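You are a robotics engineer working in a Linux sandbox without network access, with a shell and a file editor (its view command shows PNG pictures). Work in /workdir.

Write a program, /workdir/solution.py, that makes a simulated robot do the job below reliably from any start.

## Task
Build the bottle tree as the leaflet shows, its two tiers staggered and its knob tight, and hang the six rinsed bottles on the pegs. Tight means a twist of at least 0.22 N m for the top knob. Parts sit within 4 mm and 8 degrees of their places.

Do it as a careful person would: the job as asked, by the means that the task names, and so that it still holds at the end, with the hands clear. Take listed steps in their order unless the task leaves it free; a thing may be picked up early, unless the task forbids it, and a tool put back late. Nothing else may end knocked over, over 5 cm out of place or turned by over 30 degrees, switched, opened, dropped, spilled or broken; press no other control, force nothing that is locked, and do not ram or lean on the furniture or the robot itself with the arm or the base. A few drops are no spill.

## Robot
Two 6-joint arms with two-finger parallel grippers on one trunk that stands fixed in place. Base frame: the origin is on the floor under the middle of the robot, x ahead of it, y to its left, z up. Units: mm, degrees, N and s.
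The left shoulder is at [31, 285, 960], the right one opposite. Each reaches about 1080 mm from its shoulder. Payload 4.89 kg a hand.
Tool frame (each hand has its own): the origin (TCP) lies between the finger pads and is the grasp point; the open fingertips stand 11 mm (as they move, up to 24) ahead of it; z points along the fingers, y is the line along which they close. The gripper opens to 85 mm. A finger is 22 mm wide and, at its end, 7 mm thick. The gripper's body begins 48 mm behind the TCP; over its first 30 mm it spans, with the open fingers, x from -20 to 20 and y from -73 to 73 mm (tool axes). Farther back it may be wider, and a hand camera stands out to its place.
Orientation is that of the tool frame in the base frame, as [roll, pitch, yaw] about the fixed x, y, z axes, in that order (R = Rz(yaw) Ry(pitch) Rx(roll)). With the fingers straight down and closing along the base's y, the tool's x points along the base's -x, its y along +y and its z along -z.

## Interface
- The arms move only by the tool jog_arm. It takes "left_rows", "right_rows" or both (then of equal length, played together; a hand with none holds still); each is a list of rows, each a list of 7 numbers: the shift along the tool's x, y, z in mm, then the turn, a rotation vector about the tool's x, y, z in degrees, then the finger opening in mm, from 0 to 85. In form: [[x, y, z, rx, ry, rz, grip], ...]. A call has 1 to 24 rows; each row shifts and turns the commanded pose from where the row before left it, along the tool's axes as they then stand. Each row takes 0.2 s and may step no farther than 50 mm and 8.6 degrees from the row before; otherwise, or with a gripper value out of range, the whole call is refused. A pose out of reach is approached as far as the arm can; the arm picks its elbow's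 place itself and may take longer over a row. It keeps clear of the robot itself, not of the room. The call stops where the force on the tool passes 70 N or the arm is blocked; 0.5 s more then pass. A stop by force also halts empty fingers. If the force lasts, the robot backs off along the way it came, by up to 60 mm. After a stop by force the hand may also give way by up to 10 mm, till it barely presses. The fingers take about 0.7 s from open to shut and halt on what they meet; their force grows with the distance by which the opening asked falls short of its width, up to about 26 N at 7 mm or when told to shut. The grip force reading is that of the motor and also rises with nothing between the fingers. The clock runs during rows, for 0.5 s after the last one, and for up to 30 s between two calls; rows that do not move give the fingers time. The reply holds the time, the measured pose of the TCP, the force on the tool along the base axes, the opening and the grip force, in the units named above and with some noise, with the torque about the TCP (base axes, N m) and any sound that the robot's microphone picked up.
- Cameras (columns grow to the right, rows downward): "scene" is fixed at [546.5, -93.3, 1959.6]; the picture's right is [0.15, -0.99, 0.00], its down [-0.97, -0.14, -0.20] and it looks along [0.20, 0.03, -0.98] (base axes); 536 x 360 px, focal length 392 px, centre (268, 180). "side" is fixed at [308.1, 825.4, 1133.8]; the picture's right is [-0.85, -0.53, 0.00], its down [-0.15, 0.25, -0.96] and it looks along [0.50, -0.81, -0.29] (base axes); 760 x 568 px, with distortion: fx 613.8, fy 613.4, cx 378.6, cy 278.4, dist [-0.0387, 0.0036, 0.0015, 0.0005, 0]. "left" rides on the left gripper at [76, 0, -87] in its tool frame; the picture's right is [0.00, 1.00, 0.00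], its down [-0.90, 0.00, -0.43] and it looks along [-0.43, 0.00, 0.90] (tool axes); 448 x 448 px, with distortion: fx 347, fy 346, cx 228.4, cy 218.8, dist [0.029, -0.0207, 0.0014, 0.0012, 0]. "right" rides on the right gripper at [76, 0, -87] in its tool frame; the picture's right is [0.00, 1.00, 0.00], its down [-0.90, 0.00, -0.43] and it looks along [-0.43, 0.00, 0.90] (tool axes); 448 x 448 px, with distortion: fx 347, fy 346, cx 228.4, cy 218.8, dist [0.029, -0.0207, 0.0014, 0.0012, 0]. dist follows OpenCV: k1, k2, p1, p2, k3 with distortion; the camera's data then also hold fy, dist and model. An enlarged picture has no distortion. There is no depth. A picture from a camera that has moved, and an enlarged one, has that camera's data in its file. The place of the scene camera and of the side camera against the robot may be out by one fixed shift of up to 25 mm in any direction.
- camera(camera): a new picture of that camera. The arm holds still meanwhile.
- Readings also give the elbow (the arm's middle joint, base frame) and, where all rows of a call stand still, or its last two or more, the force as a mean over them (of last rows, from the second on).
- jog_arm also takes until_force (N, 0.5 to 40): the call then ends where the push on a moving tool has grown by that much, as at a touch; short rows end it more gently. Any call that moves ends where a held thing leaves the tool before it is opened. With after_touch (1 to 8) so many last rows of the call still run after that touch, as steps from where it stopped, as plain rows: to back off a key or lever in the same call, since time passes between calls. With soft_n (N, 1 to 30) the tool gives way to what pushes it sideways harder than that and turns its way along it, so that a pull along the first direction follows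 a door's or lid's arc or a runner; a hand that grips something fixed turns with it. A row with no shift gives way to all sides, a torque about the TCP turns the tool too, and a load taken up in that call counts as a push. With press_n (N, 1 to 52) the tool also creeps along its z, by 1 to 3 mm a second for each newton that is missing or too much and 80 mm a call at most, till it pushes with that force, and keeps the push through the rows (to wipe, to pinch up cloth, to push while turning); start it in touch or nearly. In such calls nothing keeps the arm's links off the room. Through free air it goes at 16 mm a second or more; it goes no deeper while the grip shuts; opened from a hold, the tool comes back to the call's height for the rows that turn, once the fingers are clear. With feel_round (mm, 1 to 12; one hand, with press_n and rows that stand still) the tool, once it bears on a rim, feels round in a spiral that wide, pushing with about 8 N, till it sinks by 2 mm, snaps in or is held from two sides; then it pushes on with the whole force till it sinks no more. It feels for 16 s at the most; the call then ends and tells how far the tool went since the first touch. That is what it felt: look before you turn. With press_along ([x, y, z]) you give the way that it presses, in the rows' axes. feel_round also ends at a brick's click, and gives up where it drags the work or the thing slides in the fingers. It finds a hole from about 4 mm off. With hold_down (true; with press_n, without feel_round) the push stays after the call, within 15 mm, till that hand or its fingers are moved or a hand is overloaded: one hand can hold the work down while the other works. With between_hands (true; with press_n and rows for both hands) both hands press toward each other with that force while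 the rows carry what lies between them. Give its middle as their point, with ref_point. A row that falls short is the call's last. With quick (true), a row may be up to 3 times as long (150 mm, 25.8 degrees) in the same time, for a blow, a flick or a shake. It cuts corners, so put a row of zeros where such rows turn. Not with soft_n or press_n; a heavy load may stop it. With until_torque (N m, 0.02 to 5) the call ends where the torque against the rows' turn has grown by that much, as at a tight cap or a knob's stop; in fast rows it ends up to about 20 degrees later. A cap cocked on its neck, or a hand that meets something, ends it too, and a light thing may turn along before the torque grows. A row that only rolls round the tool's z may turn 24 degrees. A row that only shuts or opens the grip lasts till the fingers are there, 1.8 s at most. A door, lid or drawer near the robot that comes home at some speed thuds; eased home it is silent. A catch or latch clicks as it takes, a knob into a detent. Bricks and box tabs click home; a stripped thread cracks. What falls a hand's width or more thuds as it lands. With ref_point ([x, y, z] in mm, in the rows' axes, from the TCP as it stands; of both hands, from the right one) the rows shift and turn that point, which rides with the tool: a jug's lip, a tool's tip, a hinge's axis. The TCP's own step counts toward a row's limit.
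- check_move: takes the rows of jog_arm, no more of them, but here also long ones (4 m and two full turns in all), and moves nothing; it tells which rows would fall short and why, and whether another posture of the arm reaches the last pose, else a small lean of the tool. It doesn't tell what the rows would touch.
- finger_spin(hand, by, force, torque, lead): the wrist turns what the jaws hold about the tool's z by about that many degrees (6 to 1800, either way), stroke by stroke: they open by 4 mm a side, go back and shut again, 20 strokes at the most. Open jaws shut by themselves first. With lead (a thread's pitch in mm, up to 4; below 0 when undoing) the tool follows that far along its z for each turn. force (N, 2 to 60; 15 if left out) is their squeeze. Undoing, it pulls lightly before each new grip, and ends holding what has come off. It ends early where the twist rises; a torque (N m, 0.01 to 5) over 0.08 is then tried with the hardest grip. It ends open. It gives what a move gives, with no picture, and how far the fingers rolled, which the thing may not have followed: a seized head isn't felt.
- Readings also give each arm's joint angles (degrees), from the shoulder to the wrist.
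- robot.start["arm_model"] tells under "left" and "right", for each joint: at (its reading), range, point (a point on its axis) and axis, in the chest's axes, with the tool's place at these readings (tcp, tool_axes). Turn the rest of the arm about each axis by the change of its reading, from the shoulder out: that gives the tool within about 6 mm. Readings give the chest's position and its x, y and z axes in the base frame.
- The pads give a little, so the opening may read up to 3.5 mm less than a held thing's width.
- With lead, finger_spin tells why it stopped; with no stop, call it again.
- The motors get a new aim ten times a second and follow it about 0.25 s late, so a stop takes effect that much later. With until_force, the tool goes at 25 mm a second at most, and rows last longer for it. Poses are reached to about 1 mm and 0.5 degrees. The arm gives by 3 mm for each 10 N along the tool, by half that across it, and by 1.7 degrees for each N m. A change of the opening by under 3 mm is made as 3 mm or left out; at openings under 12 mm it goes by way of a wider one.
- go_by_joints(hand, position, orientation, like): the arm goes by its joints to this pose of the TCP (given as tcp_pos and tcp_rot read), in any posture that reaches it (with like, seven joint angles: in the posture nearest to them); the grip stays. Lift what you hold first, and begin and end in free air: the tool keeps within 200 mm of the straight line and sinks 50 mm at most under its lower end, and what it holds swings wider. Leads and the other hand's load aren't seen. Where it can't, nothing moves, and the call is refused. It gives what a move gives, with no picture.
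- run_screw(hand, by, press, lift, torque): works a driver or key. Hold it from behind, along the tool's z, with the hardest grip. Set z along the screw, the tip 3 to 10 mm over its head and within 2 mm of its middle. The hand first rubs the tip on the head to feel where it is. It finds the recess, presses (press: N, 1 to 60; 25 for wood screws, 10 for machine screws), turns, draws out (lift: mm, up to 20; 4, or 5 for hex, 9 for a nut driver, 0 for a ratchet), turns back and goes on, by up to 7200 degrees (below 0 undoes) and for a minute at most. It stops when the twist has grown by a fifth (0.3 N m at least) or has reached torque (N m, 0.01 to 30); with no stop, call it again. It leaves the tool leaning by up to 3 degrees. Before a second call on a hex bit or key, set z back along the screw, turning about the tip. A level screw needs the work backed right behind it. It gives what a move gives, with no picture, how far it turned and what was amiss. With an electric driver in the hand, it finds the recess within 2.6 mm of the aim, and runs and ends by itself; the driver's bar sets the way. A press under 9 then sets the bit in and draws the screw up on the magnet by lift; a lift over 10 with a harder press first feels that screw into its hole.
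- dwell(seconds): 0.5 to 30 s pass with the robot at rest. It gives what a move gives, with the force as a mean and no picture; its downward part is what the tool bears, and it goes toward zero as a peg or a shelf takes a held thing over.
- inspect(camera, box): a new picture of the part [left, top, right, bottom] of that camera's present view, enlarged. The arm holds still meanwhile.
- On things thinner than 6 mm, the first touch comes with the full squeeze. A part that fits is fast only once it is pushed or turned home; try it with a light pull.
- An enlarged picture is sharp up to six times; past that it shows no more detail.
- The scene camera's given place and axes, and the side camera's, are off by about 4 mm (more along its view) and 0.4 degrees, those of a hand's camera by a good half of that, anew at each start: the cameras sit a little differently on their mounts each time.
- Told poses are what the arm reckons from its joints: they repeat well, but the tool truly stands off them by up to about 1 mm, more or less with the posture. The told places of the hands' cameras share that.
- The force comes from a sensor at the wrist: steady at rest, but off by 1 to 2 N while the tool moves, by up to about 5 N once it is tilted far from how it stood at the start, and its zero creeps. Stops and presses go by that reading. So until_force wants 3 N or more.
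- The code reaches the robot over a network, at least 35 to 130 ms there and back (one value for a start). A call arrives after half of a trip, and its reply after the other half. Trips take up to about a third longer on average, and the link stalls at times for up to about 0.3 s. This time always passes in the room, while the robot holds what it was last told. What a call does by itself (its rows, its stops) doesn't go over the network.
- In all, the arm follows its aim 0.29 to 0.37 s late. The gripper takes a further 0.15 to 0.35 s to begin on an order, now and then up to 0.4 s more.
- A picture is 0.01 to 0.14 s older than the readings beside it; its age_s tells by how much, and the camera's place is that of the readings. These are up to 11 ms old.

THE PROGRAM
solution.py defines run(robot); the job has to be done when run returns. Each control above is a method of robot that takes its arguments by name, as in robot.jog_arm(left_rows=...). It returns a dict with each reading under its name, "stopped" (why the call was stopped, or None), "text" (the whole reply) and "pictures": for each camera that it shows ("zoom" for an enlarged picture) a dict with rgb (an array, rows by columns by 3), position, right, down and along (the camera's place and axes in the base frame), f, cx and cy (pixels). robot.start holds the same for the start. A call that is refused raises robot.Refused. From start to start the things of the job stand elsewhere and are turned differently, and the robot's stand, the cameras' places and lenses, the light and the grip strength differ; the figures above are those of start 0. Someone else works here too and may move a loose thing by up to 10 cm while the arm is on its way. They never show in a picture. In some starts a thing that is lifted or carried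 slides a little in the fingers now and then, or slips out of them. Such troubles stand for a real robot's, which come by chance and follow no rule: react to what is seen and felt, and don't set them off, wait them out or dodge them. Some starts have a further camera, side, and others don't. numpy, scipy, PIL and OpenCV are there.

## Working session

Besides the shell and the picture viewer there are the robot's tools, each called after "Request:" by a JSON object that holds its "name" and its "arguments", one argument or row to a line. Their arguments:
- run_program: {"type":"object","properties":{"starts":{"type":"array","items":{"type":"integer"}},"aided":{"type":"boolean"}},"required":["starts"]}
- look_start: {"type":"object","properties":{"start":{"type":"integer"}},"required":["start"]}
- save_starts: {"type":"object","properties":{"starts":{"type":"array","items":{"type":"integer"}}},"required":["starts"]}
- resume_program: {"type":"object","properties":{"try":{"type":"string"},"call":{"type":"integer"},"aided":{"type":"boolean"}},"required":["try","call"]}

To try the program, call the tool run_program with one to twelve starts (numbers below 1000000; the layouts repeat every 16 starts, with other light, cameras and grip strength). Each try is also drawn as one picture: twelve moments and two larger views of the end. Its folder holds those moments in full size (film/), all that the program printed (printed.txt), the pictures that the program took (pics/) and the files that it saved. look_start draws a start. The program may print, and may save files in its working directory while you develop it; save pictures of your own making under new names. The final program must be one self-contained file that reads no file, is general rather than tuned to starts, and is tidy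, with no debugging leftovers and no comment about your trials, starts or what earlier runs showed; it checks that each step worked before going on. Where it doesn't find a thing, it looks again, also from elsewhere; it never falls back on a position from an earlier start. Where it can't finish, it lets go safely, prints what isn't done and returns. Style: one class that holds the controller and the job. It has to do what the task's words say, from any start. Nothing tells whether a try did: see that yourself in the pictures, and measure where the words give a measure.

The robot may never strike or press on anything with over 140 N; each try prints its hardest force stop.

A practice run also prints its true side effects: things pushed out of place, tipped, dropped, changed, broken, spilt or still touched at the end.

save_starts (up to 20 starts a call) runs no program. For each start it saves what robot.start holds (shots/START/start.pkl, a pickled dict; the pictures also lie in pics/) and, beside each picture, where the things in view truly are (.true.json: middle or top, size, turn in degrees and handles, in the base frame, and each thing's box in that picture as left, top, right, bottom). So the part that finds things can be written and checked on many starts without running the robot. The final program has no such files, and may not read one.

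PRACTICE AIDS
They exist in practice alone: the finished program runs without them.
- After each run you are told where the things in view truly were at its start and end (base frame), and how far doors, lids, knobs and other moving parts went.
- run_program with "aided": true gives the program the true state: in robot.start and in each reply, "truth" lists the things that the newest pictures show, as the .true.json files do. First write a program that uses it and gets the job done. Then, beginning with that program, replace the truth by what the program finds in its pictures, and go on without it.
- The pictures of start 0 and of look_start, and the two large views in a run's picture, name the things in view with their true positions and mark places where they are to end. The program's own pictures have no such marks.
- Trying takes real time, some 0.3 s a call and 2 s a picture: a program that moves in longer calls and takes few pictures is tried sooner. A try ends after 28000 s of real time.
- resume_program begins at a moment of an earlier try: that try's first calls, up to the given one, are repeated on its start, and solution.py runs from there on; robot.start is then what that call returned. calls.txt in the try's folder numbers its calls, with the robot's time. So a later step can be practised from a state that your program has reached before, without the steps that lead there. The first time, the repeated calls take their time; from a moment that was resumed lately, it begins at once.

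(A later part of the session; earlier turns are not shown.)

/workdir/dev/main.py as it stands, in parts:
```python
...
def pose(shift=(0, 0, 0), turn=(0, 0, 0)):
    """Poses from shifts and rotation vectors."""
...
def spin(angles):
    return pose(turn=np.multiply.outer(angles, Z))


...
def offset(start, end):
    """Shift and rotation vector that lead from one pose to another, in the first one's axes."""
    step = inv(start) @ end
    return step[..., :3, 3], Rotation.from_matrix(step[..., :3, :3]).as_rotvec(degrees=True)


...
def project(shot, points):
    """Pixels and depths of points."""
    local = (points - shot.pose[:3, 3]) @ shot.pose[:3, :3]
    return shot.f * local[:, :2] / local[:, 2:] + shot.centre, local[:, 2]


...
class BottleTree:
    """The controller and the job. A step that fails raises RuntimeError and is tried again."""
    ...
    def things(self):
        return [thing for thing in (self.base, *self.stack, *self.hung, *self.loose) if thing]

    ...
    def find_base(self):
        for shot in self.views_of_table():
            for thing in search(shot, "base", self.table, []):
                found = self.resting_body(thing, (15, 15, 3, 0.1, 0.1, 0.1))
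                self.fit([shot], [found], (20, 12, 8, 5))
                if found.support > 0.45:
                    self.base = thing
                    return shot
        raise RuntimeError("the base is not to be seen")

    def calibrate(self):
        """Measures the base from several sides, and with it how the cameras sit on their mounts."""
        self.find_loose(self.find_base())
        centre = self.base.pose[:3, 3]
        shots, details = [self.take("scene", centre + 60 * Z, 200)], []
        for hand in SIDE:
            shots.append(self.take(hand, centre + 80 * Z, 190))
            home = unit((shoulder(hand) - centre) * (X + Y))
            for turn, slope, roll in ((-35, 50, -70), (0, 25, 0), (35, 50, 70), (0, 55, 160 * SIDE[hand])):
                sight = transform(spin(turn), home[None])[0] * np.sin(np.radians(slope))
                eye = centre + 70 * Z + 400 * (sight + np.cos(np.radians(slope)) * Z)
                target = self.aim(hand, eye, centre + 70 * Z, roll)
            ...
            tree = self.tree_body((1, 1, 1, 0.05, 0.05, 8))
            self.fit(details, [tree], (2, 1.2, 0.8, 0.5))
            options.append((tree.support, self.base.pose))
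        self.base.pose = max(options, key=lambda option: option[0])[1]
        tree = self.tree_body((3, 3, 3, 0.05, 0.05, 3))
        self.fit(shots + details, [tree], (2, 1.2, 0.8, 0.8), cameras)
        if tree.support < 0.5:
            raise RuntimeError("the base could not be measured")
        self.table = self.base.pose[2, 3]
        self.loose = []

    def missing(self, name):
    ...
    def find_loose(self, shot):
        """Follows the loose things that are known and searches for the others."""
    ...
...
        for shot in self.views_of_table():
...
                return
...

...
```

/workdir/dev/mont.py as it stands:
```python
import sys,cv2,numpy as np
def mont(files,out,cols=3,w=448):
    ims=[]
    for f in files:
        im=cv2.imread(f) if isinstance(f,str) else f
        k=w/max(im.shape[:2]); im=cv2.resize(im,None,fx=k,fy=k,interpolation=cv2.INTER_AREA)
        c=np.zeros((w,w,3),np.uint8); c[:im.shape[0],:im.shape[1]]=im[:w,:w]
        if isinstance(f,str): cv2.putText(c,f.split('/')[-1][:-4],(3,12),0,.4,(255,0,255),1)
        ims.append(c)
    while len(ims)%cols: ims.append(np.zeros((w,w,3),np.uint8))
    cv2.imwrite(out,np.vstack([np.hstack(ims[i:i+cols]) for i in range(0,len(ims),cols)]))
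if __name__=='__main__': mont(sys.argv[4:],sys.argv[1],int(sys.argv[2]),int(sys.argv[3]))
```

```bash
            start, found = thing.pose, self.resting_body(thing, (5, 5, 0.3, 0.1, 0.1, 3))
            self.fit([shot], [found], (8, 5, 3))
            if found.seen < 8:
                thing.pose = start
            elif found.support < 0.6:
                self.forget(thing)
        for name in ("tier", "bottle", "knob", "sleeve"):
            if self.missing(name):
                for thing in search(shot, name, self.table, self.things()):
                    found = self.resting_body(thing, (6, 6, 0.3, 0.1, 0.1, 5))
                    self.fit([shot], [found], (10, 7, 5, 3))
                    apart = all(norm(middle_of(thing) - middle_of(other)) > 35 for other in self.loose)
                    if found.support > 0.6 and apart and self.missing(name):
                        self.loose.append(thing)

    def forget(self, thing):
        self.loose = [other for other in self.loose if other is not thing]

    def survey(self, name):
        """Brings the loose things up to date; looks from elsewhere till one of that name is seen."""
        for shot in self.views_of_table():
            self.find_loose(shot)
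            if any(thing.name == name for thing in self.loose):
                return
        raise RuntimeError(f"no {name} is to be seen")

    # ------------------------------------------------------------ planning

    def entry_height(self, name, seat):
        """How far along its bore a part stands off its seat before it goes on."""
        if name == "bottle":
            return PEG_LENGTH + ENTRY_GAP
        return self.table + STUD_TOP + ENTRY_GAP - seat[2, 3]

    def plan(self, hand, thing, seat):
        """The cheapest grasp with which a hand can take a thing and put it on a seat."""
        kind, rods = thing.kind, self.obstacles(hand)
        tools = kind.turns @ kind.grasps.tools[:, None]
        take, put = thing.pose @ tools, seat @ tools
        floor = self.table + (12 if thing.name == "bottle" else 0)
        others = rods[(rods[:, None] != move_rods(thing.pose, kind.rods)).any(-1).all(-1)]
        taking = self.strain(hand, [(take, kind.opening), (take @ rise(-BACK_OFF), kind.opening)], rods, floor)
        taking += self.strain(hand, [(take, kind.width), (rise(LIFT) @ take, kind.width)], others, floor)
        entry = self.entry_height(thing.name, seat)
        stations = [(seat @ rise(height) @ tools, kind.width) for height in np.linspace(entry, 0, 4)]
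        stations += [(put @ rise(back), kind.width + 14) for back in (0, -BACK_OFF / 2, -BACK_OFF)]
        putting = self.strain(hand, stations, others, self.table)
        costs = kind.grasps.costs + taking.min(1) + putting.min(1)
        best = costs.argmin()
        return Record(cost=costs[best], hand=hand, thing=thing, hold=inv(kind.grasps.tools[best]),
                      grip=kind.grasps.grips[best], take_turn=kind.turns[taking[best].argmin()],
                      put_turn=kind.turns[putting[best].argmin()])

    def best_plan(self, name, seat, hands):
        """The best plan over the loose things of that name, each taken by the nearer hand."""
        things = [thing for thing in self.loose if thing.name == name]
        for choices in (hands, SIDE):
            plans = []
            for hand in choices:
                near = sorted(things, key=lambda thing: norm(middle_of(thing) - shoulder(hand)))
                own = [thing for thing in near if SIDE[hand] * (middle_of(thing)[1] - seat[1, 3]) > -150]
                plans += [self.plan(hand, thing, seat) for thing in (own if choices is hands else near)[:2]]
            plans = [plan for plan in plans if np.isfinite(plan.cost)]
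            if plans:
                return min(plans, key=lambda plan: plan.cost)
        raise RuntimeError(f"no hand can bring a {name} to its place")

    # ------------------------------------------------------------ handling

    def check_hold(self):
        hand, thing = self.held.hand, self.held.thing
        if abs(self.readings[hand + "_opening"] - thing.kind.width + 1) > 5:
            raise RuntimeError(f"the {hand} hand does not hold the {thing.name}")

    def pick(self, plan):
        hand, thing = plan.hand, plan.thing
        thing.pose = thing.pose @ plan.take_turn
        self.opening[hand] = float(thing.kind.opening)
        self.travel(hand, thing.pose @ inv(plan.hold) @ rise(-BACK_OFF))
        shot = self.take(hand, middle_of(thing), 4 * thing.kind.blob + 20 * (thing.name != "sleeve"))
        shot.spread = shot.spread / 10
        found = self.resting_body(thing)
        self.fit([shot], [found], (10, 7, 4, 2, 1.2))
        if found.support < 0.55:
            self.forget(thing)
            raise RuntimeError(f"the {thing.name} is no longer where it was")
        grasp = thing.pose @ inv(plan.hold)
        self.settle(hand, grasp @ rise(-BACK_OFF))
        self.require(self.line(hand, grasp, 10, until_force=7))
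        self.settle(hand, grasp)
        plan.hold, plan.origin = inv(self.tool(hand)) @ thing.pose, thing.pose
        self.grip(hand, max(thing.kind.width - 12, 0))
        self.held = plan
        self.forget(thing)
        self.check_hold()
        self.require(self.line(hand, rise(LIFT) @ grasp, 20))
        self.check_hold()

    def measure_hold(self, support, seat):
        """Measures the held thing against what it is to go on. Gives the seat as it now stands."""
        plan, before = self.held, support.things[0].pose
        hand, thing = plan.hand, plan.thing
        tool = self.tool(hand)
        thing.pose = tool @ plan.hold
        radius = 70 if thing.kind.width == 40 else 130
        shots = [self.take(hand), self.take(OTHER[hand], thing.pose[:3, 3], radius),
                 self.take("scene", thing.pose[:3, 3], 150)]
        shots[0].spread = shots[0].spread / 10
        for shot in shots[1:]:
            shot.spread = np.repeat((1, 0.1), 3)
        held = body([thing], thing.pose @ plan.grip, (3, 0.7, 4, 1, 5, 4))
        self.fit(shots, [held, support])
        if held.support < 0.5 or support.support < 0.5:
            raise RuntimeError(f"the {thing.name} or its place is not seen as it should be")
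        plan.hold = inv(tool) @ thing.pose
        return support.things[0].pose @ inv(before) @ seat

    def slide(self, seat, height, step):
        """Moves the held thing along its bore to a height over its seat. Gives the height reached."""
        hand, hold = self.held.hand, self.held.hold
        for _ in range(3):
            went = self.line(hand, seat @ rise(height) @ inv(hold), step, until_force=6)
            self.check_hold()
            push = (self.force(hand) - self.held.free_force) @ seat[:3, 2]
            if went or push > 5:
                break
        return (inv(seat) @ self.tool(hand) @ hold)[2, 3]

    def put(self, seat, support):
        """Carries the held thing to its seat, slides it home and lets go."""
        plan = self.held
        hand, name = plan.hand, plan.thing.name
        seat = seat @ plan.put_turn
        entry = self.entry_height(name, seat)
        inside = max(entry - ENTRY_GAP - (16 if name == "bottle" else 32), 3)
        self.travel(hand, seat @ rise(entry) @ inv(plan.hold))
        for _ in range(ATTEMPTS):
            self.check_hold()
            self.settle(hand, seat @ rise(entry) @ inv(plan.hold))
            seat = self.measure_hold(support(), seat)
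            target = seat @ rise(entry) @ inv(plan.hold)
            shift, turn = offset(self.tool(hand), target)
            if norm(shift) > 4 or norm(turn) > 3:
                continue
            self.settle(hand, target)
            plan.free_force = self.force(hand)
            for height, step in ((inside, 3), (3, 10), (-1.5, 1.5)):
                reached = self.slide(seat, height, step)
                if reached > height + 3:
                    break
            if reached < 3:
                plan.thing.pose, self.held = seat, None
                self.grip(hand, plan.thing.kind.width + 14)
                self.line(hand, self.tool(hand) @ rise(-BACK_OFF), 20)
                return
            self.require(self.line(hand, seat @ rise(entry) @ inv(plan.hold), 10))
        raise RuntimeError(f"the {name} does not go on")

    def let_go(self):
        """Sets a held thing down where it was taken, and frees the hands."""
        plan = self.held
        if plan and abs(self.readings[plan.hand + "_opening"] - plan.thing.kind.width + 1) <= 5:
            target = plan.origin @ inv(plan.hold)
            self.travel(plan.hand, rise(LIFT) @ target)
            self.line(plan.hand, rise(-3) @ target, 4, until_force=5)
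            plan.thing.pose = plan.origin
            self.loose.append(plan.thing)
        self.held = None
        if plan:
            self.grip(plan.hand, plan.thing.kind.opening)
            self.line(plan.hand, self.tool(plan.hand) @ rise(-BACK_OFF), 20)
        self.park()

    def seen_on(self, name, seat):
        """The thing of that name that is seen at a seat, or None."""
        self.park()
        thing = make_thing(name, seat)
        radius = 90 if thing.kind.width == 40 else 150
        shots = [self.take(camera, middle_of(thing), radius) for camera in self.cameras]
        found = body([thing], seat, (1.5, 1.5, 4, 4, 4, 4))
        self.fit(shots, [found])
        shift = offset(seat, thing.pose)[0]
        if found.support > 0.5 and abs(shift[2]) < 4 and angle(seat[:3, 2], thing.pose[:3, 2]) < 8:
            return thing
        return None

    def mount(self, name, seat, support, hands):
        """Brings a loose thing to a seat and gives it back as it is seen there."""
        for _ in range(ATTEMPTS):
            plan = None
            try:
                self.survey(name)
                plan = self.best_plan(name, seat(), hands)
                self.pick(plan)
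                self.put(seat(), support)
                self.loose.append(plan.thing)
            except RuntimeError as trouble:
                print(f"{name}: {trouble}")
                self.let_go()
                continue
            self.park()
            self.forget(plan.thing)
            thing = self.seen_on(name, seat())
            if thing:
                return thing
            print(f"{name}: not seen in its place")
        raise RuntimeError(f"a {name} could not be put in its place")

    # ------------------------------------------------------------ the knob

    def plan_stroke(self, knob):
        """The hand, grasp and range of headings with the longest free turn about the knob."""
        headings = np.arange(-360, 361, 5)
        strokes = []
        for hand, lean, flip in product(SIDE, (0, 5, 10, 15, 20, 25), (0, 180)):
            grasp = rise(29) @ leaning(lean, flip)
            tools = pose(knob.pose[:3, 3]) @ spin(headings) @ grasp
            stations = [(tools, 54), (rise(KNOB_START - knob.pose[2, 3] + self.table - 9) @ tools, 54),
                        (tools @ rise(-30), 54)]
            rods = self.obstacles(hand)
            joints, reserve = solve_arm(hand, tools)
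            free = np.isfinite(self.strain(hand, stations, rods[rods[:, 2] < knob.pose[2, 3] - 1], self.table))
            free &= (reserve > 8) & (abs(np.gradient(joints[:, 5])) < 15)
            edges = np.flatnonzero(np.diff(np.r_[False, free, False])).reshape(-1, 2)
            for low, high in edges:
                sweep = min(headings[high - 1] - headings[low], 190)
                middle = (headings[high - 1] + headings[low]) / 2
                strokes.append(Record(hand=hand, grasp=grasp, sweep=sweep, start=middle + sweep / 2,
                                      merit=sweep - 2 * lean - flip / 20))
        strokes = [stroke for stroke in strokes if stroke.sweep >= 30]
        if not strokes:
            raise RuntimeError("no hand can turn the knob")
        return max(strokes, key=lambda stroke: stroke.merit)

    def tighten(self, knob):
        """Screws the knob down, stroke by stroke, till the twist at rest shows that it is tight."""
        stroke = self.plan_stroke(knob)
        hand, seat_height = stroke.hand, self.table + STACK[-1][1]
        axis, turned = self.base.pose[:3, 3] * (X + Y), 0.0

        def tools(headings, sunk):
            height = np.maximum(self.table + KNOB_START - PITCH * sunk / 360, seat_height)
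            return pose(axis + np.multiply.outer(height, Z)) @ spin(headings) @ stroke.grasp

        def heading():
            axes = (self.tool(hand) @ inv(stroke.grasp))[:3, 0]
            middle = stroke.start - stroke.sweep / 2
            return (np.degrees(np.arctan2(axes[1], axes[0])) - middle + 180) % 360 - 180 + middle

        def swing(end, step, sunk, **options):
            start = heading()
            parts = np.linspace(0, 1, int(abs(end - start) / step) + 2)
            path = tools(start + parts * (end - start), turned + parts * sunk)
            path[0] = self.tool(hand)
            return self.follow(hand, path, **options)

        def twist():
            return self.readings[hand + "_moment"][2]

        self.opening[hand] = 54.0
        self.travel(hand, tools(stroke.start, 0) @ rise(-30))
        self.settle(hand, tools(stroke.start, 0) @ rise(-30))
        self.require(self.line(hand, tools(stroke.start, 0), 10, until_force=7))
        end = stroke.start - stroke.sweep
        while turned < 360 * 9 and not self.tight:
            self.settle(hand, tools(stroke.start, turned))
            idle = twist()
            self.grip(hand, 30)
            if abs(self.readings[hand + "_opening"] - knob.kind.width + 1) > 5:
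                break
            swing(end, 8, stroke.sweep, until_torque=0.25)
            twists = [twist() - idle]
            while heading() > end + 4 and len(twists) < 9 and twists[-1] < TWIST_AIM:
                if len(twists) > 2 and max(twists[-2:]) < 0.15:
                    break
                swing(heading() - 4, 8, 0)
                twists.append(twist() - idle)
            holding = twist()
            turned += stroke.start - heading()
            self.grip(hand, 54)
            self.tight = holding - twist() > TIGHT and (twists[-1] >= TWIST_AIM or len(twists) == 9)
            if not self.tight:
                self.require(swing(stroke.start, 22, 0, quick=True))
        self.grip(hand, 54)
        self.line(hand, self.tool(hand) @ rise(-BACK_OFF), 20)
        if not self.tight:
            raise RuntimeError("the knob does not get tight")

    # ------------------------------------------------------------ the steps

    def reach_to(self, hand, seat):
        return norm((seat @ rise(190))[:3, 3] - shoulder(hand))

    def build(self):
        """Threads sleeves and tiers on the post; the peg farthest from both arms goes on top."""
        def farthest(turn):
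            pegs = self.base.pose @ rise(STACK[1][1]) @ spin(turn) @ PEGS
            return max(min(self.reach_to(hand, peg) for hand in SIDE) for peg in pegs)

        turn = min((0, 60), key=farthest)
        for name, height in STACK:
            level = rise(KNOB_START if name == "knob" else height) @ spin(turn)
            thing = self.mount(name, lambda: self.base.pose @ level, self.tree_body, list(SIDE))
            self.stack.append(thing)
            turn += 60 * (name == "tier")
            print(f"The {name} is on.")

    def fasten(self):
        knob = self.stack.pop()
        self.loose.append(knob)
        self.tighten(knob)
        self.park()
        self.forget(knob)
        seen = self.seen_on("knob", self.base.pose @ rise(STACK[-1][1]))
        self.stack.append(seen or knob)
        if not seen:
            self.tight = False
            raise RuntimeError("the knob is not down on the upper tier")
        print("The knob is tight.")

    def hang(self):
        """Fills the lower tier's pegs, then the upper one's, the far pegs first."""
        tiers = [thing for thing in self.stack if thing.name == "tier"]
        places = [Record(tier=tier, peg=peg, level=level) for level, tier in enumerate(tiers) for peg in PEGS]
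        places.sort(key=lambda place: (place.level, -(place.tier.pose @ place.peg)[0, 3]))
        while places:
            place = places[0]
            bias = [np.subtract(*(self.reach_to(hand, each.tier.pose @ each.peg) ** 8 for hand in SIDE))
                    for each in places]
            on_left = sum(middle_of(thing)[1] > self.base.pose[1, 3]
                          for thing in self.loose if thing.name == "bottle")
            hand = "left" if sorted(bias).index(bias[0]) < on_left else "right"
            self.hung.append(self.mount(
                "bottle", lambda: place.tier.pose @ place.peg,
                lambda: body([place.tier], place.tier.pose, (2, 2, 1, 0.5, 0.5, 2)), [hand]))
            places.pop(0)
            print(f"Bottle {len(self.hung)} hangs.")

    def run(self):
        try:
            self.calibrate()
            self.build()
            self.fasten()
            self.hang()
            print("The bottle tree is built and holds the six bottles.")
        except (RuntimeError, self.robot.Refused) as trouble:
            print(f"Stopped: {trouble}.")
            self.let_go()
            print(f"Not done: {len(STACK) - len(self.stack)} parts are not on the post, the knob is "
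                  f"{'' if self.tight else 'not '}tight, {KINDS['bottle'].count - len(self.hung)} "
                  "bottles do not hang.")


def run(robot):
    BottleTree(robot).run()
EOF
cd dev; cat > t0.py <<'EOF'
import pickle,json,time,sys
from main import *
import kin
rng=np.random.default_rng(0)
for h in SIDE:
    q=rng.uniform([-60,0,20,-40,20,-160],[60,70,130,250,160,160],(500,6)); T,_=place_arm(h,q)
    q2,r=solve_arm(h,T); q3,_=kin.ik(SIDE[h],T[:,:3,3],T[:,:3,:3]); print(np.percentile(abs(q2-q).max(1),90),abs(q3-q2).max())
class R:
    def __init__(s,i): s.start=pickle.load(open(f'../shots/{i}/start.pkl','rb'))
    def inspect(s,camera,box): return {'pictures':{'zoom':s.start['pictures'][camera]}}
def true_pose(t):
    c=np.array(t['centre']); n=t['name']
    if 'wine' in n: return 'bottle',pose(c)@spin(t['yaw']+90)@pose(turn=-90*Y)@rise(-95)
    if 'tier' in n: return 'tier',pose(c)@spin(t['yaw'])@pose((-23,0,-49))
    for k,h in(('base',94),('sleeve',20),('knob',16.5)):
        if k in n: return k,pose(c)@spin(t['yaw'])@rise(-h)
    return None,None
if __name__=='__main__':
  for i in range(16):
    j=BottleTree(R(i)); j.park=lambda:None; t0=time.time()
    j.find_loose(j.find_base()); dt=time.time()-t0
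    T=[true_pose(t) for t in json.load(open(f'../shots/{i}/pics/000_scene.true.json'))['things']]
    out=[]
    for th in j.things():
        d=[(norm(th.pose[:3,3]-p[:3,3])) for n,p in T if n==th.name]
        out.append(f'{th.name[0:2]}{min(d,default=-1):.0f}')
    print(i,f'{dt:.1f}s',len(out),' '.join(out))
EOF
python3 t0.py
```

```text
4.725180247078243e-11 1.4949819160392508e-10
5.248175227734465e-11 1.6754242437855282e-10
0 1.1s 12 ba7 ti9 ti4 bo5 bo6 bo4 bo10 bo11 bo11 kn7 sl9 sl7
1 1.1s 12 ba13 ti13 ti14 bo13 bo13 bo12 bo14 bo13 bo13 kn11 sl12 sl12
2 1.0s 12 ba19 ti28 ti19 bo16 bo17 bo23 bo27 bo24 bo19 kn18 sl16 sl255
3 0.9s 8 ba5 ti9 ti3 bo8 bo8 bo10 bo3 kn6
4 1.0s 12 ba10 ti8 ti15 bo6 bo15 bo12 bo14 bo8 bo10 kn10 sl488 sl10
5 0.9s 12 ba11 ti17 ti13 bo9 bo15 bo9 bo10 bo15 bo10 kn8 sl8 sl711
6 0.8s 11 ba10 ti8 ti15 bo14 bo5 bo4 bo14 bo12 bo4 kn8 sl9
7 1.0s 12 ba16 ti22 ti18 bo16 bo12 bo17 bo18 bo18 bo14 kn15 sl15 sl14
8 0.9s 10 ba7 ti6 ti12 bo3 bo11 bo10 bo12 kn7 sl7 sl555
9 0.9s 12 ba21 ti29 ti17 bo16 bo27 bo17 bo18 bo28 bo30 kn21 sl18 sl97
10 0.9s 10 ba9 ti6 ti14 bo8 bo15 bo14 bo8 bo17 kn10 sl9
11 0.8s 11 ba15 ti23 ti14 bo7 bo5 bo7 bo18 bo17 kn12 sl14 sl9
12 1.2s 9 ba9 ti12 ti10 bo11 bo7 bo8 kn7 sl393 sl300
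13 0.7s 10 ba10 ti11 ti14 bo7 bo7 bo9 bo13 bo11 bo8 kn12
14 1.2s 10 ba5 ti3 ti4 bo4 bo3 bo3 bo5 kn4 sl5 sl5
15 0.9s 12 ba6 ti10 ti7 bo7 bo9 bo8 bo5 bo4 bo5 kn3 sl377 sl6
```

```bash
cd /workdir; df -h . | tail -1; cat > dev/hook.py <<'EOF'


# ======================= development hook (not part of the final program)
import pickle, sys, time
def true_pose(t):
    c=np.array(t['centre']); n=t['name']
    if 'wine' in n: return 'bottle',c,t
    if 'tier' in n: return 'tier',(pose(c)@spin(t['yaw'])@pose((-23,0,-49)))[:3,3],t
    for k,h in(('base',94),('sleeve',20),('knob',16.5)):
        if k in n: return k,c-h*Z,t
    return None,None,t
def f1(v): return '('+' '.join(f'{x:.1f}' for x in np.ravel(v))+')'
class Spy:
    def __init__(s,r): s.r=r; s.start=r.start; s.Refused=r.Refused; s.truth=r.start.get('truth'); s.n=0; s.log=open('moves.txt','w',buffering=1)
    def __getattr__(s,name):
        def call(**k):
            out=getattr(s.r,name)(**k); s.n+=1
            if name=='inspect': s.truth=out.get('truth'); s.truths[s.n]=s.truth
            else:
                h='left' if 'left_rows' in k else 'right'; rows=k.get(h+'_rows',[])
                fr=sys._getframe(1); names=[]
                while fr and len(names)<4: names.append(fr.f_code.co_name); fr=fr.f_back
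                extra=out['text'].split('chest axes')[-1].split(']]')[-1].strip()[:200]
                print(s.n,out['clock'],h[0],'<'.join(n for n in names if n not in('follow','require')),len(rows),f1(out[h+'_tcp_pos']),'F',f1(out[h+'_wrist_force']),'M',out[h+'_moment'],'g',out[h+'_opening'],(out['stopped'] or '')[:70],extra,file=s.log)
            return out
        return call
    truths={}
class Dev(BottleTree):
    nfit=0
    def take(s,name,*a):
        shot=BottleTree.take(s,name,*a); shot.call=s.robot.n; shot.name=name; return shot
    def fit(s,shots,bodies,reaches=(8,5,3,2,1.2),cameras=()):
        who=sys._getframe(1).f_code.co_name; s.nfit+=1
        ev=s.things()+([s.held.thing] if s.held else [])
        keep=[sh.rgb for sh in shots]; allt={id(t):t for t in ev+[t for b in bodies for t in b.things]}.values(); kinds=[t.kind for t in allt]
        for sh in shots: sh.rgb=None
        for t in allt: t.kind=None
        with open('fits.pkl','ab') as f: pickle.dump(dict(n=s.nfit,who=who,shots=shots,bodies=bodies,ev=ev,reaches=reaches,cameras=cameras,truth=[s.robot.truths.get(sh.call) for sh in shots]),f)
        for sh,r in zip(shots,keep): sh.rgb=r
        for t,k in zip(allt,kinds): t.kind=k
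        BottleTree.fit(s,shots,bodies,reaches,cameras)
        T=[true_pose(t) for sh in shots for t in (s.robot.truths.get(sh.call) or [])]
        for b in bodies:
            th=b.things[0]; p=th.pose[:3,3]+(95*th.pose[:3,2] if th.name=='bottle' else 0); yaw=np.degrees(np.arctan2(th.pose[1,0],th.pose[0,0]))
            e=min([(norm(p-c),f1(p-c)+(f' yaw {(yaw-t["yaw"]+30)%60-30:.1f}' if n in('base','tier') else '')) for n,c,t in T if n==th.name],default=(0,''))[1]
            d=inv(b.frame)@th.pose@inv(b.starts[0])@b.frame
            print(f'  fit{s.nfit} {who} {th.name} seen {b.seen} sup {b.support:.2f} at {f1(p)} moved {f1(offset(np.eye(4),d))} err {e}',file=s.robot.log)
EOF
cat > dev/h_cal.py <<'EOF'
def run(robot):
    j=Dev(Spy(robot)); t=time.time()
    j.calibrate(); j.survey('sleeve')
    print(len(j.loose),[f1(offset(np.eye(4),c.error)) for c in j.cameras.values()],round(time.time()-t))
EOF
python3 - <<'EOF'
import re
s=open('/workdir/dev/main.py').read()
s=s.replace("        self.find_loose(self.find_base())\n","        self.find_base()\n").replace("        self.table = self.base.pose[2, 3]\n        self.loose = []\n","        self.table = self.base.pose[2, 3]\n").replace("                    return shot\n        raise RuntimeError(\"the base is","                    return\n        raise RuntimeError(\"the base is")
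open('/workdir/dev/main.py','w').write(s)
EOF
cat dev/main.py dev/hook.py dev/h_cal.py > solution.py
```

```text
/dev/vda        252G  1.6G   80G   2% /
```

Request:
{"name": "run_program", "arguments": {
  "starts": [18,25,28,29],
  "aided": true
}}

```text
start 18: the program ran to its end; ended at 52 s after 31 calls; force stops 0; side effects: none; picture: runs/010_start18/film.png
truly, at the start (base frame, mm): bottle tree base middle [866.0, -70.0, 834.0], turned -93.0 degrees; spacer sleeve middle [666.0, 73.0, 760.0], turned -60.0 degrees; peg tier middle [1010.0, 249.0, 789.0], turned 63.0 degrees; small wine bottle middle [748.0, 368.0, 773.0], turned -95.0 degrees; small wine bottle middle [741.0, 280.0, 773.0], turned -95.0 degrees; small wine bottle middle [733.0, 193.0, 773.0], turned -95.0 degrees; spacer sleeve middle [677.0, -112.0, 760.0], turned -118.0 degrees; peg tier middle [961.0, -366.0, 789.0], turned -108.0 degrees; small wine bottle middle [741.0, -278.0, 773.0], turned -93.0 degrees; small wine bottle middle [736.0, -366.0, 773.0], turned -93.0 degrees; small wine bottle middle [731.0, -454.0, 773.0], turned -93.0 degrees; top knob middle [684.0, -28.0, 756.0], turned -131.0 degrees; bottle cradle middle [703.0, 281.0, 746.0], turned -95.0 degrees; bottle cradle middle [698.0, -366.0, 746.0], turned -93.0 degrees
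truly, at the end (base frame, mm): bottle tree base middle [866.0, -70.0, 834.0], turned -93.0 degrees; spacer sleeve middle [666.0, 73.0, 760.0], turned -60.0 degrees; peg tier middle [1010.0, 249.0, 789.0], turned 63.0 degrees; small wine bottle middle [748.0, 368.0, 773.0], turned -95.0 degrees; small wine bottle middle [741.0, 280.0, 773.0], turned -95.0 degrees; small wine bottle middle [733.0, 193.0, 773.0], turned -95.0 degrees; spacer sleeve middle [677.0, -112.0, 760.0], turned -118.0 degrees; peg tier middle [961.0, -366.0, 789.0], turned -108.0 degrees; small wine bottle middle [741.0, -278.0, 773.0], turned -93.0 degrees; small wine bottle middle [736.0, -366.0, 773.0], turned -93.0 degrees; small wine bottle middle [731.0, -454.0, 773.0], turned -93.0 degrees; top knob middle [684.0, -28.0, 756.0], turned -131.0 degrees; bottle cradle middle [698.0, -366.0, 746.0], turned -93.0 degrees; bottle cradle middle [703.0, 281.0, 746.0], turned -95.0 degrees
10 ['(-4.5 -7.5 -6.4 -0.1 0.1 -0.1)', '(-1.2 1.7 -2.1 -0.1 -0.2 -0.2)', '(-0.6 2.8 -0.0 -0.2 -0.1 -0.0)'] 57

start 25: the program ran to its end; ended at 49 s after 33 calls; force stops 0; side effects: none; picture: runs/010_start25/film.png
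truly, at the start (base frame, mm): bottle tree base middle [849.0, -66.0, 834.0], turned 1.0 degrees; spacer sleeve middle [666.0, 74.0, 760.0], turned -31.0 degrees; peg tier middle [1056.0, 240.0, 789.0], turned 21.0 degrees; small wine bottle middle [766.0, 376.0, 773.0], turned -89.0 degrees; small wine bottle middle [767.0, 288.0, 773.0], turned -89.0 degrees; small wine bottle middle [769.0, 200.0, 773.0], turned -89.0 degrees; spacer sleeve middle [666.0, -166.0, 760.0], turned -74.0 degrees; peg tier middle [960.0, -374.0, 789.0], turned 2.0 degrees; small wine bottle middle [729.0, -259.0, 773.0], turned -86.0 degrees; small wine bottle middle [735.0, -346.0, 773.0], turned -86.0 degrees; small wine bottle middle [741.0, -434.0, 773.0], turned -86.0 degrees; top knob middle [662.0, -55.0, 756.0], turned -79.0 degrees; bottle cradle middle [697.0, -351.0, 746.0], turned -86.0 degrees; bottle cradle middle [730.0, 286.0, 746.0], turned -89.0 degrees
truly, at the end (base frame, mm): bottle tree base middle [849.0, -66.0, 834.0], turned 1.0 degrees; spacer sleeve middle [666.0, 74.0, 760.0], turned -31.0 degrees; peg tier middle [1056.0, 240.0, 789.0], turned 21.0 degrees; small wine bottle middle [766.0, 376.0, 773.0], turned -89.0 degrees; small wine bottle middle [767.0, 288.0, 773.0], turned -89.0 degrees; small wine bottle middle [769.0, 200.0, 773.0], turned -89.0 degrees; spacer sleeve middle [666.0, -166.0, 760.0], turned -74.0 degrees; peg tier middle [960.0, -374.0, 789.0], turned 2.0 degrees; small wine bottle middle [729.0, -259.0, 773.0], turned -86.0 degrees; small wine bottle middle [735.0, -346.0, 773.0], turned -86.0 degrees; small wine bottle middle [741.0, -434.0, 773.0], turned -86.0 degrees; top knob middle [662.0, -55.0, 756.0], turned -79.0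 degrees; bottle cradle middle [697.0, -351.0, 746.0], turned -86.0 degrees; bottle cradle middle [730.0, 286.0, 746.0], turned -89.0 degrees
10 ['(0.2 -16.5 -11.9 0.2 0.1 0.0)', '(-0.6 1.8 2.3 0.1 -0.2 -0.2)', '(1.9 -1.7 -7.7 0.1 0.0 0.3)'] 52

start 28: the program ran to its end; ended at 48 s after 30 calls; force stops 0; side effects: none; picture: runs/010_start28/film.png
truly, at the start (base frame, mm): bottle tree base middle [881.0, 55.0, 834.0], turned -99.0 degrees; spacer sleeve middle [666.0, 181.0, 760.0], turned -92.0 degrees; peg tier middle [1024.0, 370.0, 789.0], turned 38.0 degrees; small wine bottle middle [784.0, 456.0, 773.0], turned -96.0 degrees; small wine bottle middle [774.0, 369.0, 773.0], turned -96.0 degrees; small wine bottle middle [765.0, 281.0, 773.0], turned -96.0 degrees; spacer sleeve middle [669.0, -66.0, 760.0], turned 153.0 degrees; peg tier middle [951.0, -204.0, 789.0], turned -178.0 degrees; small wine bottle middle [726.0, -195.0, 773.0], turned -86.0 degrees; small wine bottle middle [732.0, -283.0, 773.0], turned -86.0 degrees; small wine bottle middle [738.0, -371.0, 773.0], turned -86.0 degrees; top knob middle [648.0, 33.0, 756.0], turned 173.0 degrees; bottle cradle middle [694.0, -288.0, 746.0], turned -86.0 degrees; bottle cradle middle [736.0, 370.0, 746.0], turned -96.0 degrees
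truly, at the end (base frame, mm): bottle tree base middle [881.0, 55.0, 834.0], turned -99.0 degrees; spacer sleeve middle [666.0, 181.0, 760.0], turned -92.0 degrees; peg tier middle [1024.0, 370.0, 789.0], turned 38.0 degrees; small wine bottle middle [784.0, 456.0, 773.0], turned -96.0 degrees; small wine bottle middle [774.0, 369.0, 773.0], turned -96.0 degrees; small wine bottle middle [765.0, 281.0, 773.0], turned -96.0 degrees; spacer sleeve middle [669.0, -66.0, 760.0], turned 153.0 degrees; peg tier middle [951.0, -204.0, 789.0], turned -178.0 degrees; small wine bottle middle [726.0, -195.0, 773.0], turned -86.0 degrees; small wine bottle middle [732.0, -283.0, 773.0], turned -86.0 degrees; small wine bottle middle [738.0, -371.0, 773.0], turned -86.0 degrees; top knob middle [648.0, 33.0, 756.0], turned 173.0 degrees; bottle cradle middle [694.0, -288.0, 746.0], turned -86.0 degrees
11 ['(-0.5 -15.1 -14.5 0.3 0.1 -0.0)', '(2.0 -1.7 -0.9 0.3 0.1 -0.2)', '(0.4 -0.5 -1.0 0.1 0.0 0.1)'] 49

start 29: the program ran to its end; ended at 48 s after 33 calls; force stops 0; side effects: none; picture: runs/010_start29/film.png
truly, at the start (base frame, mm): bottle tree base middle [820.0, 45.0, 834.0], turned -85.0 degrees; spacer sleeve middle [641.0, 48.0, 760.0], turned -176.0 degrees; peg tier middle [975.0, 381.0, 789.0], turned -3.0 degrees; small wine bottle middle [739.0, 467.0, 773.0], turned -84.0 degrees; small wine bottle middle [748.0, 380.0, 773.0], turned -84.0 degrees; small wine bottle middle [756.0, 292.0, 773.0], turned -84.0 degrees; spacer sleeve middle [642.0, -71.0, 760.0], turned 0.0 degrees; peg tier middle [935.0, -244.0, 789.0], turned -90.0 degrees; small wine bottle middle [732.0, -200.0, 773.0], turned -92.0 degrees; small wine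 bottle middle [729.0, -288.0, 773.0], turned -92.0 degrees; small wine bottle middle [726.0, -376.0, 773.0], turned -92.0 degrees; top knob middle [1016.0, 91.0, 756.0], turned 64.0 degrees; bottle cradle middle [691.0, -289.0, 746.0], turned -92.0 degrees; bottle cradle middle [710.0, 374.0, 746.0], turned -84.0 degrees
truly, at the end (base frame, mm): bottle tree base middle [820.0, 45.0, 834.0], turned -85.0 degrees; spacer sleeve middle [641.0, 48.0, 760.0], turned -176.0 degrees; peg tier middle [975.0, 381.0, 789.0], turned -3.0 degrees; small wine bottle middle [739.0, 467.0, 773.0], turned -84.0 degrees; small wine bottle middle [748.0, 380.0, 773.0], turned -84.0 degrees; small wine bottle middle [756.0, 292.0, 773.0], turned -84.0 degrees; spacer sleeve middle [642.0, -71.0, 760.0], turned 0.0 degrees; peg tier middle [935.0, -244.0, 789.0], turned -90.0 degrees; small wine bottle middle [732.0, -200.0, 773.0], turned -92.0 degrees; small wine bottle middle [729.0, -288.0, 773.0], turned -92.0 degrees; small wine bottle middle [726.0, -376.0, 773.0], turned -92.0 degrees; top knob middle [1016.0, 91.0, 756.0], turned 64.0 degrees; bottle cradle middle [691.0, -289.0, 746.0], turned -92.0 degrees; bottle cradle middle [710.0, 374.0, 746.0], turned -84.0 degrees
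11 ['(-2.4 -8.0 -14.3 0.2 -0.1 -0.0)', '(-0.4 1.2 -1.1 -0.4 -0.3 -0.3)', '(0.1 0.5 -0.2 -0.2 0.1 0.1)'] 50
```

```bash
cd /workdir; for s in 18 25; do grep fit runs/010_start$s/moves.txt | cut -c1-150; done; grep -v fit runs/010_start25/moves.txt | cut -c1-150 | head -20;  python3 dev/mont.py /tmp/a.png 6 320 runs/010_start25/pics/*zoom.png
```

```text
  fit1 find_base base seen 77 sup 0.97 at (861.8 -73.1 739.1) moved (-0.3 -1.5 -0.9 0.0 0.0 0.0) err (-4.2 -3.1 -0.9) yaw -27.0
  fit2 calibrate base seen 2283 sup 0.76 at (865.7 -70.2 742.1) moved (3.9 3.0 2.9 -0.0 0.1 0.0) err (-0.3 -0.2 2.1) yaw -27.0
  fit3 calibrate base seen 1581 sup 0.73 at (865.2 -69.7 742.6) moved (-0.5 0.5 0.5 -0.0 0.0 23.3) err (-0.8 0.3 2.6) yaw -3.7
  fit4 calibrate base seen 1588 sup 0.82 at (865.1 -69.9 742.9) moved (-0.6 0.4 0.9 -0.0 0.0 16.4) err (-0.9 0.1 2.9) yaw -0.6
  fit5 calibrate base seen 1587 sup 0.82 at (865.1 -69.9 742.9) moved (-0.4 0.5 0.8 -0.0 0.0 6.7) err (-0.9 0.1 2.9) yaw -0.3
  fit6 calibrate base seen 1585 sup 0.82 at (865.2 -69.9 742.9) moved (-0.4 0.5 0.8 -0.0 0.0 -3.2) err (-0.8 0.1 2.9) yaw -0.2
  fit7 calibrate base seen 1585 sup 0.82 at (865.2 -69.9 742.9) moved (-0.3 0.6 0.8 -0.0 0.0 -13.2) err (-0.8 0.1 2.9) yaw -0.2
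  fit8 calibrate base seen 1586 sup 0.82 at (865.2 -69.9 742.9) moved (-0.2 0.6 0.8 0.0 0.0 -23.2) err (-0.8 0.1 2.9) yaw -0.2
  fit9 calibrate base seen 3877 sup 0.87 at (865.4 -70.0 742.7) moved (0.2 -0.3 -0.3 0.0 0.1 0.5) err (-0.6 -0.0 2.7) yaw -0.1
  fit10 find_loose tier seen 47 sup 1.00 at (967.4 -343.1 742.7) moved (-0.7 -0.5 -0.0 -0.0 -0.0 1.8) err (-0.7 1.0 2.7) yaw -0.2
  fit11 find_loose tier seen 45 sup 1.00 at (997.9 227.1 742.7) moved (-1.5 1.2 -0.0 -0.0 0.0 -2.3) err (-1.7 -1.4 2.7) yaw -0.3
  fit12 find_loose bottle seen 38 sup 0.95 at (733.0 192.3 774.7) moved (-3.9 -0.5 -0.0 0.0 0.0 1.0) err (0.0 -0.7 1.7)
  fit13 find_loose bottle seen 39 sup 0.90 at (748.9 366.6 774.7) moved (-4.8 -2.5 -0.0 0.0 0.0 1.4) err (0.9 -1.4 1.7)
  fit14 find_loose bottle seen 38 sup 0.92 at (740.9 279.6 774.7) moved (-4.3 -2.3 -0.0 0.0 0.0 1.2) err (-0.1 -0.4 1.7)
  fit15 find_loose bottle seen 39 sup 0.92 at (735.8 -365.0 774.7) moved (-3.4 -1.2 -0.0 0.0 0.0 2.5) err (-0.2 1.0 1.7)
  fit16 find_loose bottle seen 40 sup 0.95 at (730.1 -452.7 774.7) moved (-1.1 -1.0 -0.0 0.0 0.0 2.5) err (-0.9 1.3 1.7)
  fit17 find_loose bottle seen 38 sup 0.89 at (740.3 -277.3 774.7) moved (-4.1 -2.2 -0.0 0.0 0.0 2.5) err (-0.7 0.7 1.7)
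  fit18 find_loose knob seen 10 sup 1.00 at (683.6 -27.4 742.7) moved (-0.6 -1.1 -0.0 -0.0 -0.0 -0.0) err (-0.4 0.6 3.2)
  fit19 find_loose sleeve seen 11 sup 0.82 at (665.5 72.9 742.7) moved (-1.7 0.9 -0.0 0.0 -0.0 0.0) err (-0.5 -0.1 2.7)
  fit20 find_loose sleeve seen 11 sup 0.55 at (676.7 -112.5 742.7) moved (-2.1 0.5 -0.0 -0.0 -0.0 0.0) err (-0.3 -0.5 2.7)
  fit21 find_loose sleeve seen 11 sup 0.55 at (1124.5 -241.7 742.7) moved (-1.7 -0.5 -0.0 -0.0 0.0 0.0) err (447.5 -129.7 2.7)
  fit22 find_loose sleeve seen 12 sup 0.42 at (1133.4 -623.2 742.7) moved (0.1 0.7 -0.0 -0.0 0.0 -0.1) err (456.4 -511.2 2.7)
  fit23 find_loose sleeve seen 11 sup 0.91 at (680.2 -27.6 742.7) moved (-1.3 -1.1 -0.0 0.0 -0.0 -0.0) err (3.2 84.4 2.7)
  fit24 find_loose sleeve seen 11 sup 0.55 at (1254.7 -237.4 742.7) moved (0.1 0.2 0.0 -0.0 0.0 -0.0) err (577.7 -125.4 2.7)
  fit1 find_base base seen 73 sup 0.97 at (827.0 -69.2 737.6) moved (1.6 -0.6 -2.4 -0.0 0.0 -0.0) err (-22.0 -3.2 -2.4) yaw -1.0
  fit2 calibrate base seen 2485 sup 0.92 at (847.7 -66.8 743.2) moved (20.6 2.5 5.6 -0.0 0.1 0.0) err (-1.3 -0.8 3.2) yaw -1.0
  fit3 calibrate base seen 2053 sup 0.80 at (847.2 -66.6 743.9) moved (-0.4 0.2 0.6 -0.0 0.0 1.1) err (-1.8 -0.6 3.9) yaw 0.2
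  fit4 calibrate base seen 2051 sup 0.80 at (847.2 -66.6 743.7) moved (-0.4 0.2 0.5 -0.0 0.0 -8.8) err (-1.8 -0.6 3.7) yaw 0.2
  fit5 calibrate base seen 2050 sup 0.81 at (847.2 -66.6 743.7) moved (-0.4 0.3 0.5 -0.0 0.0 -18.8) err (-1.8 -0.6 3.7) yaw 0.2
  fit6 calibrate base seen 2051 sup 0.66 at (847.8 -66.7 743.2) moved (0.2 0.0 -0.1 -0.0 0.1 16.9) err (-1.2 -0.7 3.2) yaw -14.1
  fit7 calibrate base seen 2048 sup 0.65 at (847.5 -66.6 743.4) moved (-0.0 0.2 0.2 0.0 0.1 7.8) err (-1.5 -0.6 3.4) yaw -13.2
  fit8 calibrate base seen 2046 sup 0.80 at (847.2 -66.6 743.7) moved (-0.2 0.4 0.5 0.0 0.0 11.0) err (-1.8 -0.6 3.7) yaw 0.0
  fit9 calibrate base seen 4541 sup 0.86 at (847.4 -66.8 743.5) moved (0.2 -0.2 -0.3 -0.0 0.1 -0.1) err (-1.6 -0.8 3.5) yaw 0.1
  fit10 find_loose tier seen 43 sup 1.00 at (1033.4 229.3 743.4) moved (-1.0 -1.7 -0.0 -0.0 0.0 0.5) err (-1.1 -2.4 3.4) yaw -0.5
  fit11 find_loose tier seen 45 sup 0.96 at (933.7 -375.7 743.5) moved (0.6 -1.6 0.0 -0.0 -0.0 1.5) err (-3.3 -0.9 3.5) yaw -0.5
  fit12 find_loose bottle seen 36 sup 0.92 at (766.3 374.9 775.4) moved (-2.2 -1.7 -0.0 0.0 0.0 1.1) err (0.3 -1.1 2.4)
  fit13 find_loose bottle seen 40 sup 0.93 at (738.0 -434.4 775.4) moved (-5.3 0.6 -0.0 0.0 0.0 -2.4) err (-3.0 -0.4 2.4)
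  fit14 find_loose bottle seen 36 sup 0.92 at (767.2 286.8 775.4) moved (-1.2 -2.6 -0.0 0.0 0.0 1.1) err (0.2 -1.2 2.4)
  fit15 find_loose bottle seen 39 sup 0.90 at (731.6 -346.4 775.4) moved (-1.7 2.4 -0.0 0.0 0.0 -2.7) err (-3.4 -0.4 2.4)
  fit16 find_loose bottle seen 36 sup 0.89 at (768.7 199.1 775.4) moved (-3.1 -2.0 -0.0 -0.0 0.0 1.0) err (-0.3 -0.9 2.4)
  fit17 find_loose bottle seen 39 sup 0.92 at (727.1 -259.0 775.4) moved (-4.5 1.5 -0.0 -0.0 0.0 -2.3) err (-1.9 -0.0 2.4)
  fit18 find_loose knob seen 10 sup 1.00 at (660.3 -55.3 743.4) moved (-1.0 0.5 -0.0 -0.0 -0.0 0.0) err (-1.7 -0.3 3.9)
  fit19 find_loose sleeve seen 11 sup 0.82 at (665.7 73.9 743.5) moved (0.3 0.5 0.0 0.0 -0.0 -0.0) err (-0.3 -0.1 3.5)
  fit20 find_loose sleeve seen 10 sup 0.60 at (664.3 -165.9 743.4) moved (-0.3 -1.2 -0.0 0.0 -0.0 0.1) err (-1.7 0.1 3.4)
  fit21 find_loose sleeve seen 10 sup 0.40 at (1095.2 -238.2 743.5) moved (0.4 -0.7 0.0 -0.0 0.0 0.0) err (429.2 -72.2 3.5)
  fit22 find_loose sleeve seen 10 sup 0.90 at (657.9 -57.2 743.4) moved (-0.7 -0.6 -0.0 0.0 -0.0 0.0) err (-8.1 108.8 3.4)
  fit23 find_loose sleeve seen 11 sup 0.27 at (1093.1 -619.6 743.4) moved (-0.3 0.7 -0.0 -0.0 0.0 -0.0) err (427.1 -453.6 3.4)
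  fit24 find_loose sleeve seen 6 sup 0.33 at (1050.3 239.5 743.4) moved (0.1 -0.3 -0.0 0.0 0.0 0.0) err (384.3 165.5 3.4)
1 2.5 r travel<park<views_of_table 8 (478.8 -328.4 1113.6) F (1.6 -0.1 0.6) M [0.0, 0.16, 0.09] g 85.1  
2 5.2 l travel<park<views_of_table 9 (480.0 328.1 1113.8) F (-0.8 -2.8 -0.8) M [0.28, -0.09, 0.21] g 85.1  
6 8.9 l travel<calibrate<run 12 (771.7 141.3 999.6) F (-0.5 -3.4 -0.3) M [0.31, 0.01, -0.01] g 85.1  
9 11.2 l travel<calibrate<run 7 (749.0 -17.0 1081.3) F (-0.5 -0.1 0.2) M [0.02, -0.04, 0.01] g 85.1  
12 12.8 l travel<calibrate<run 3 (689.7 20.3 1140.8) F (-0.3 0.1 0.2) M [-0.01, -0.04, 0.01] g 85.1  
13 18.2 l travel<calibrate<run 23 (607.9 56.8 951.0) F (-0.7 -5.6 -1.3) M [0.1, -0.08, 0.68] g 85.1  
16 23.8 l travel<park<calibrate 23 (479.5 327.5 1113.0) F (-0.4 -2.3 -0.7) M [0.2, -0.03, 0.15] g 85.1  
18 27.7 r travel<calibrate<run 15 (620.3 -2.1 1003.0) F (-0.6 4.4 -0.5) M [-0.43, -0.08, -0.27] g 85.1  
21 30.1 r travel<calibrate<run 7 (741.3 -108.4 1081.1) F (-0.3 0.4 -0.4) M [-0.07, -0.04, -0.01] g 85.1  
24 32.8 r travel<calibrate<run 8 (743.1 -269.2 1001.7) F (2.3 -3.4 -1.0) M [0.42, 0.19, 0.21] g 85.1  
27 38.6 r travel<calibrate<run 24 (677.7 -170.0 952.9) F (2.1 1.4 0.7) M [-0.11, 0.2, -0.09] g 85.1  
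28 40.7 r travel<calibrate<run 6 (592.3 -165.0 1011.1) F (2.3 1.7 -0.4) M [0.0, -0.01, -0.17] g 85.1  
29 41.8 r travel<calibrate<run 2 (593.2 -165.0 950.4) F (2.3 1.6 0.0) M [-0.03, 0.03, -0.12] g 85.1  
32 47.2 r travel<park<calibrate 22 (478.7 -326.4 1114.0) F (2.0 -0.3 1.0) M [-0.01, 0.26, 0.13] g 85.1  
```

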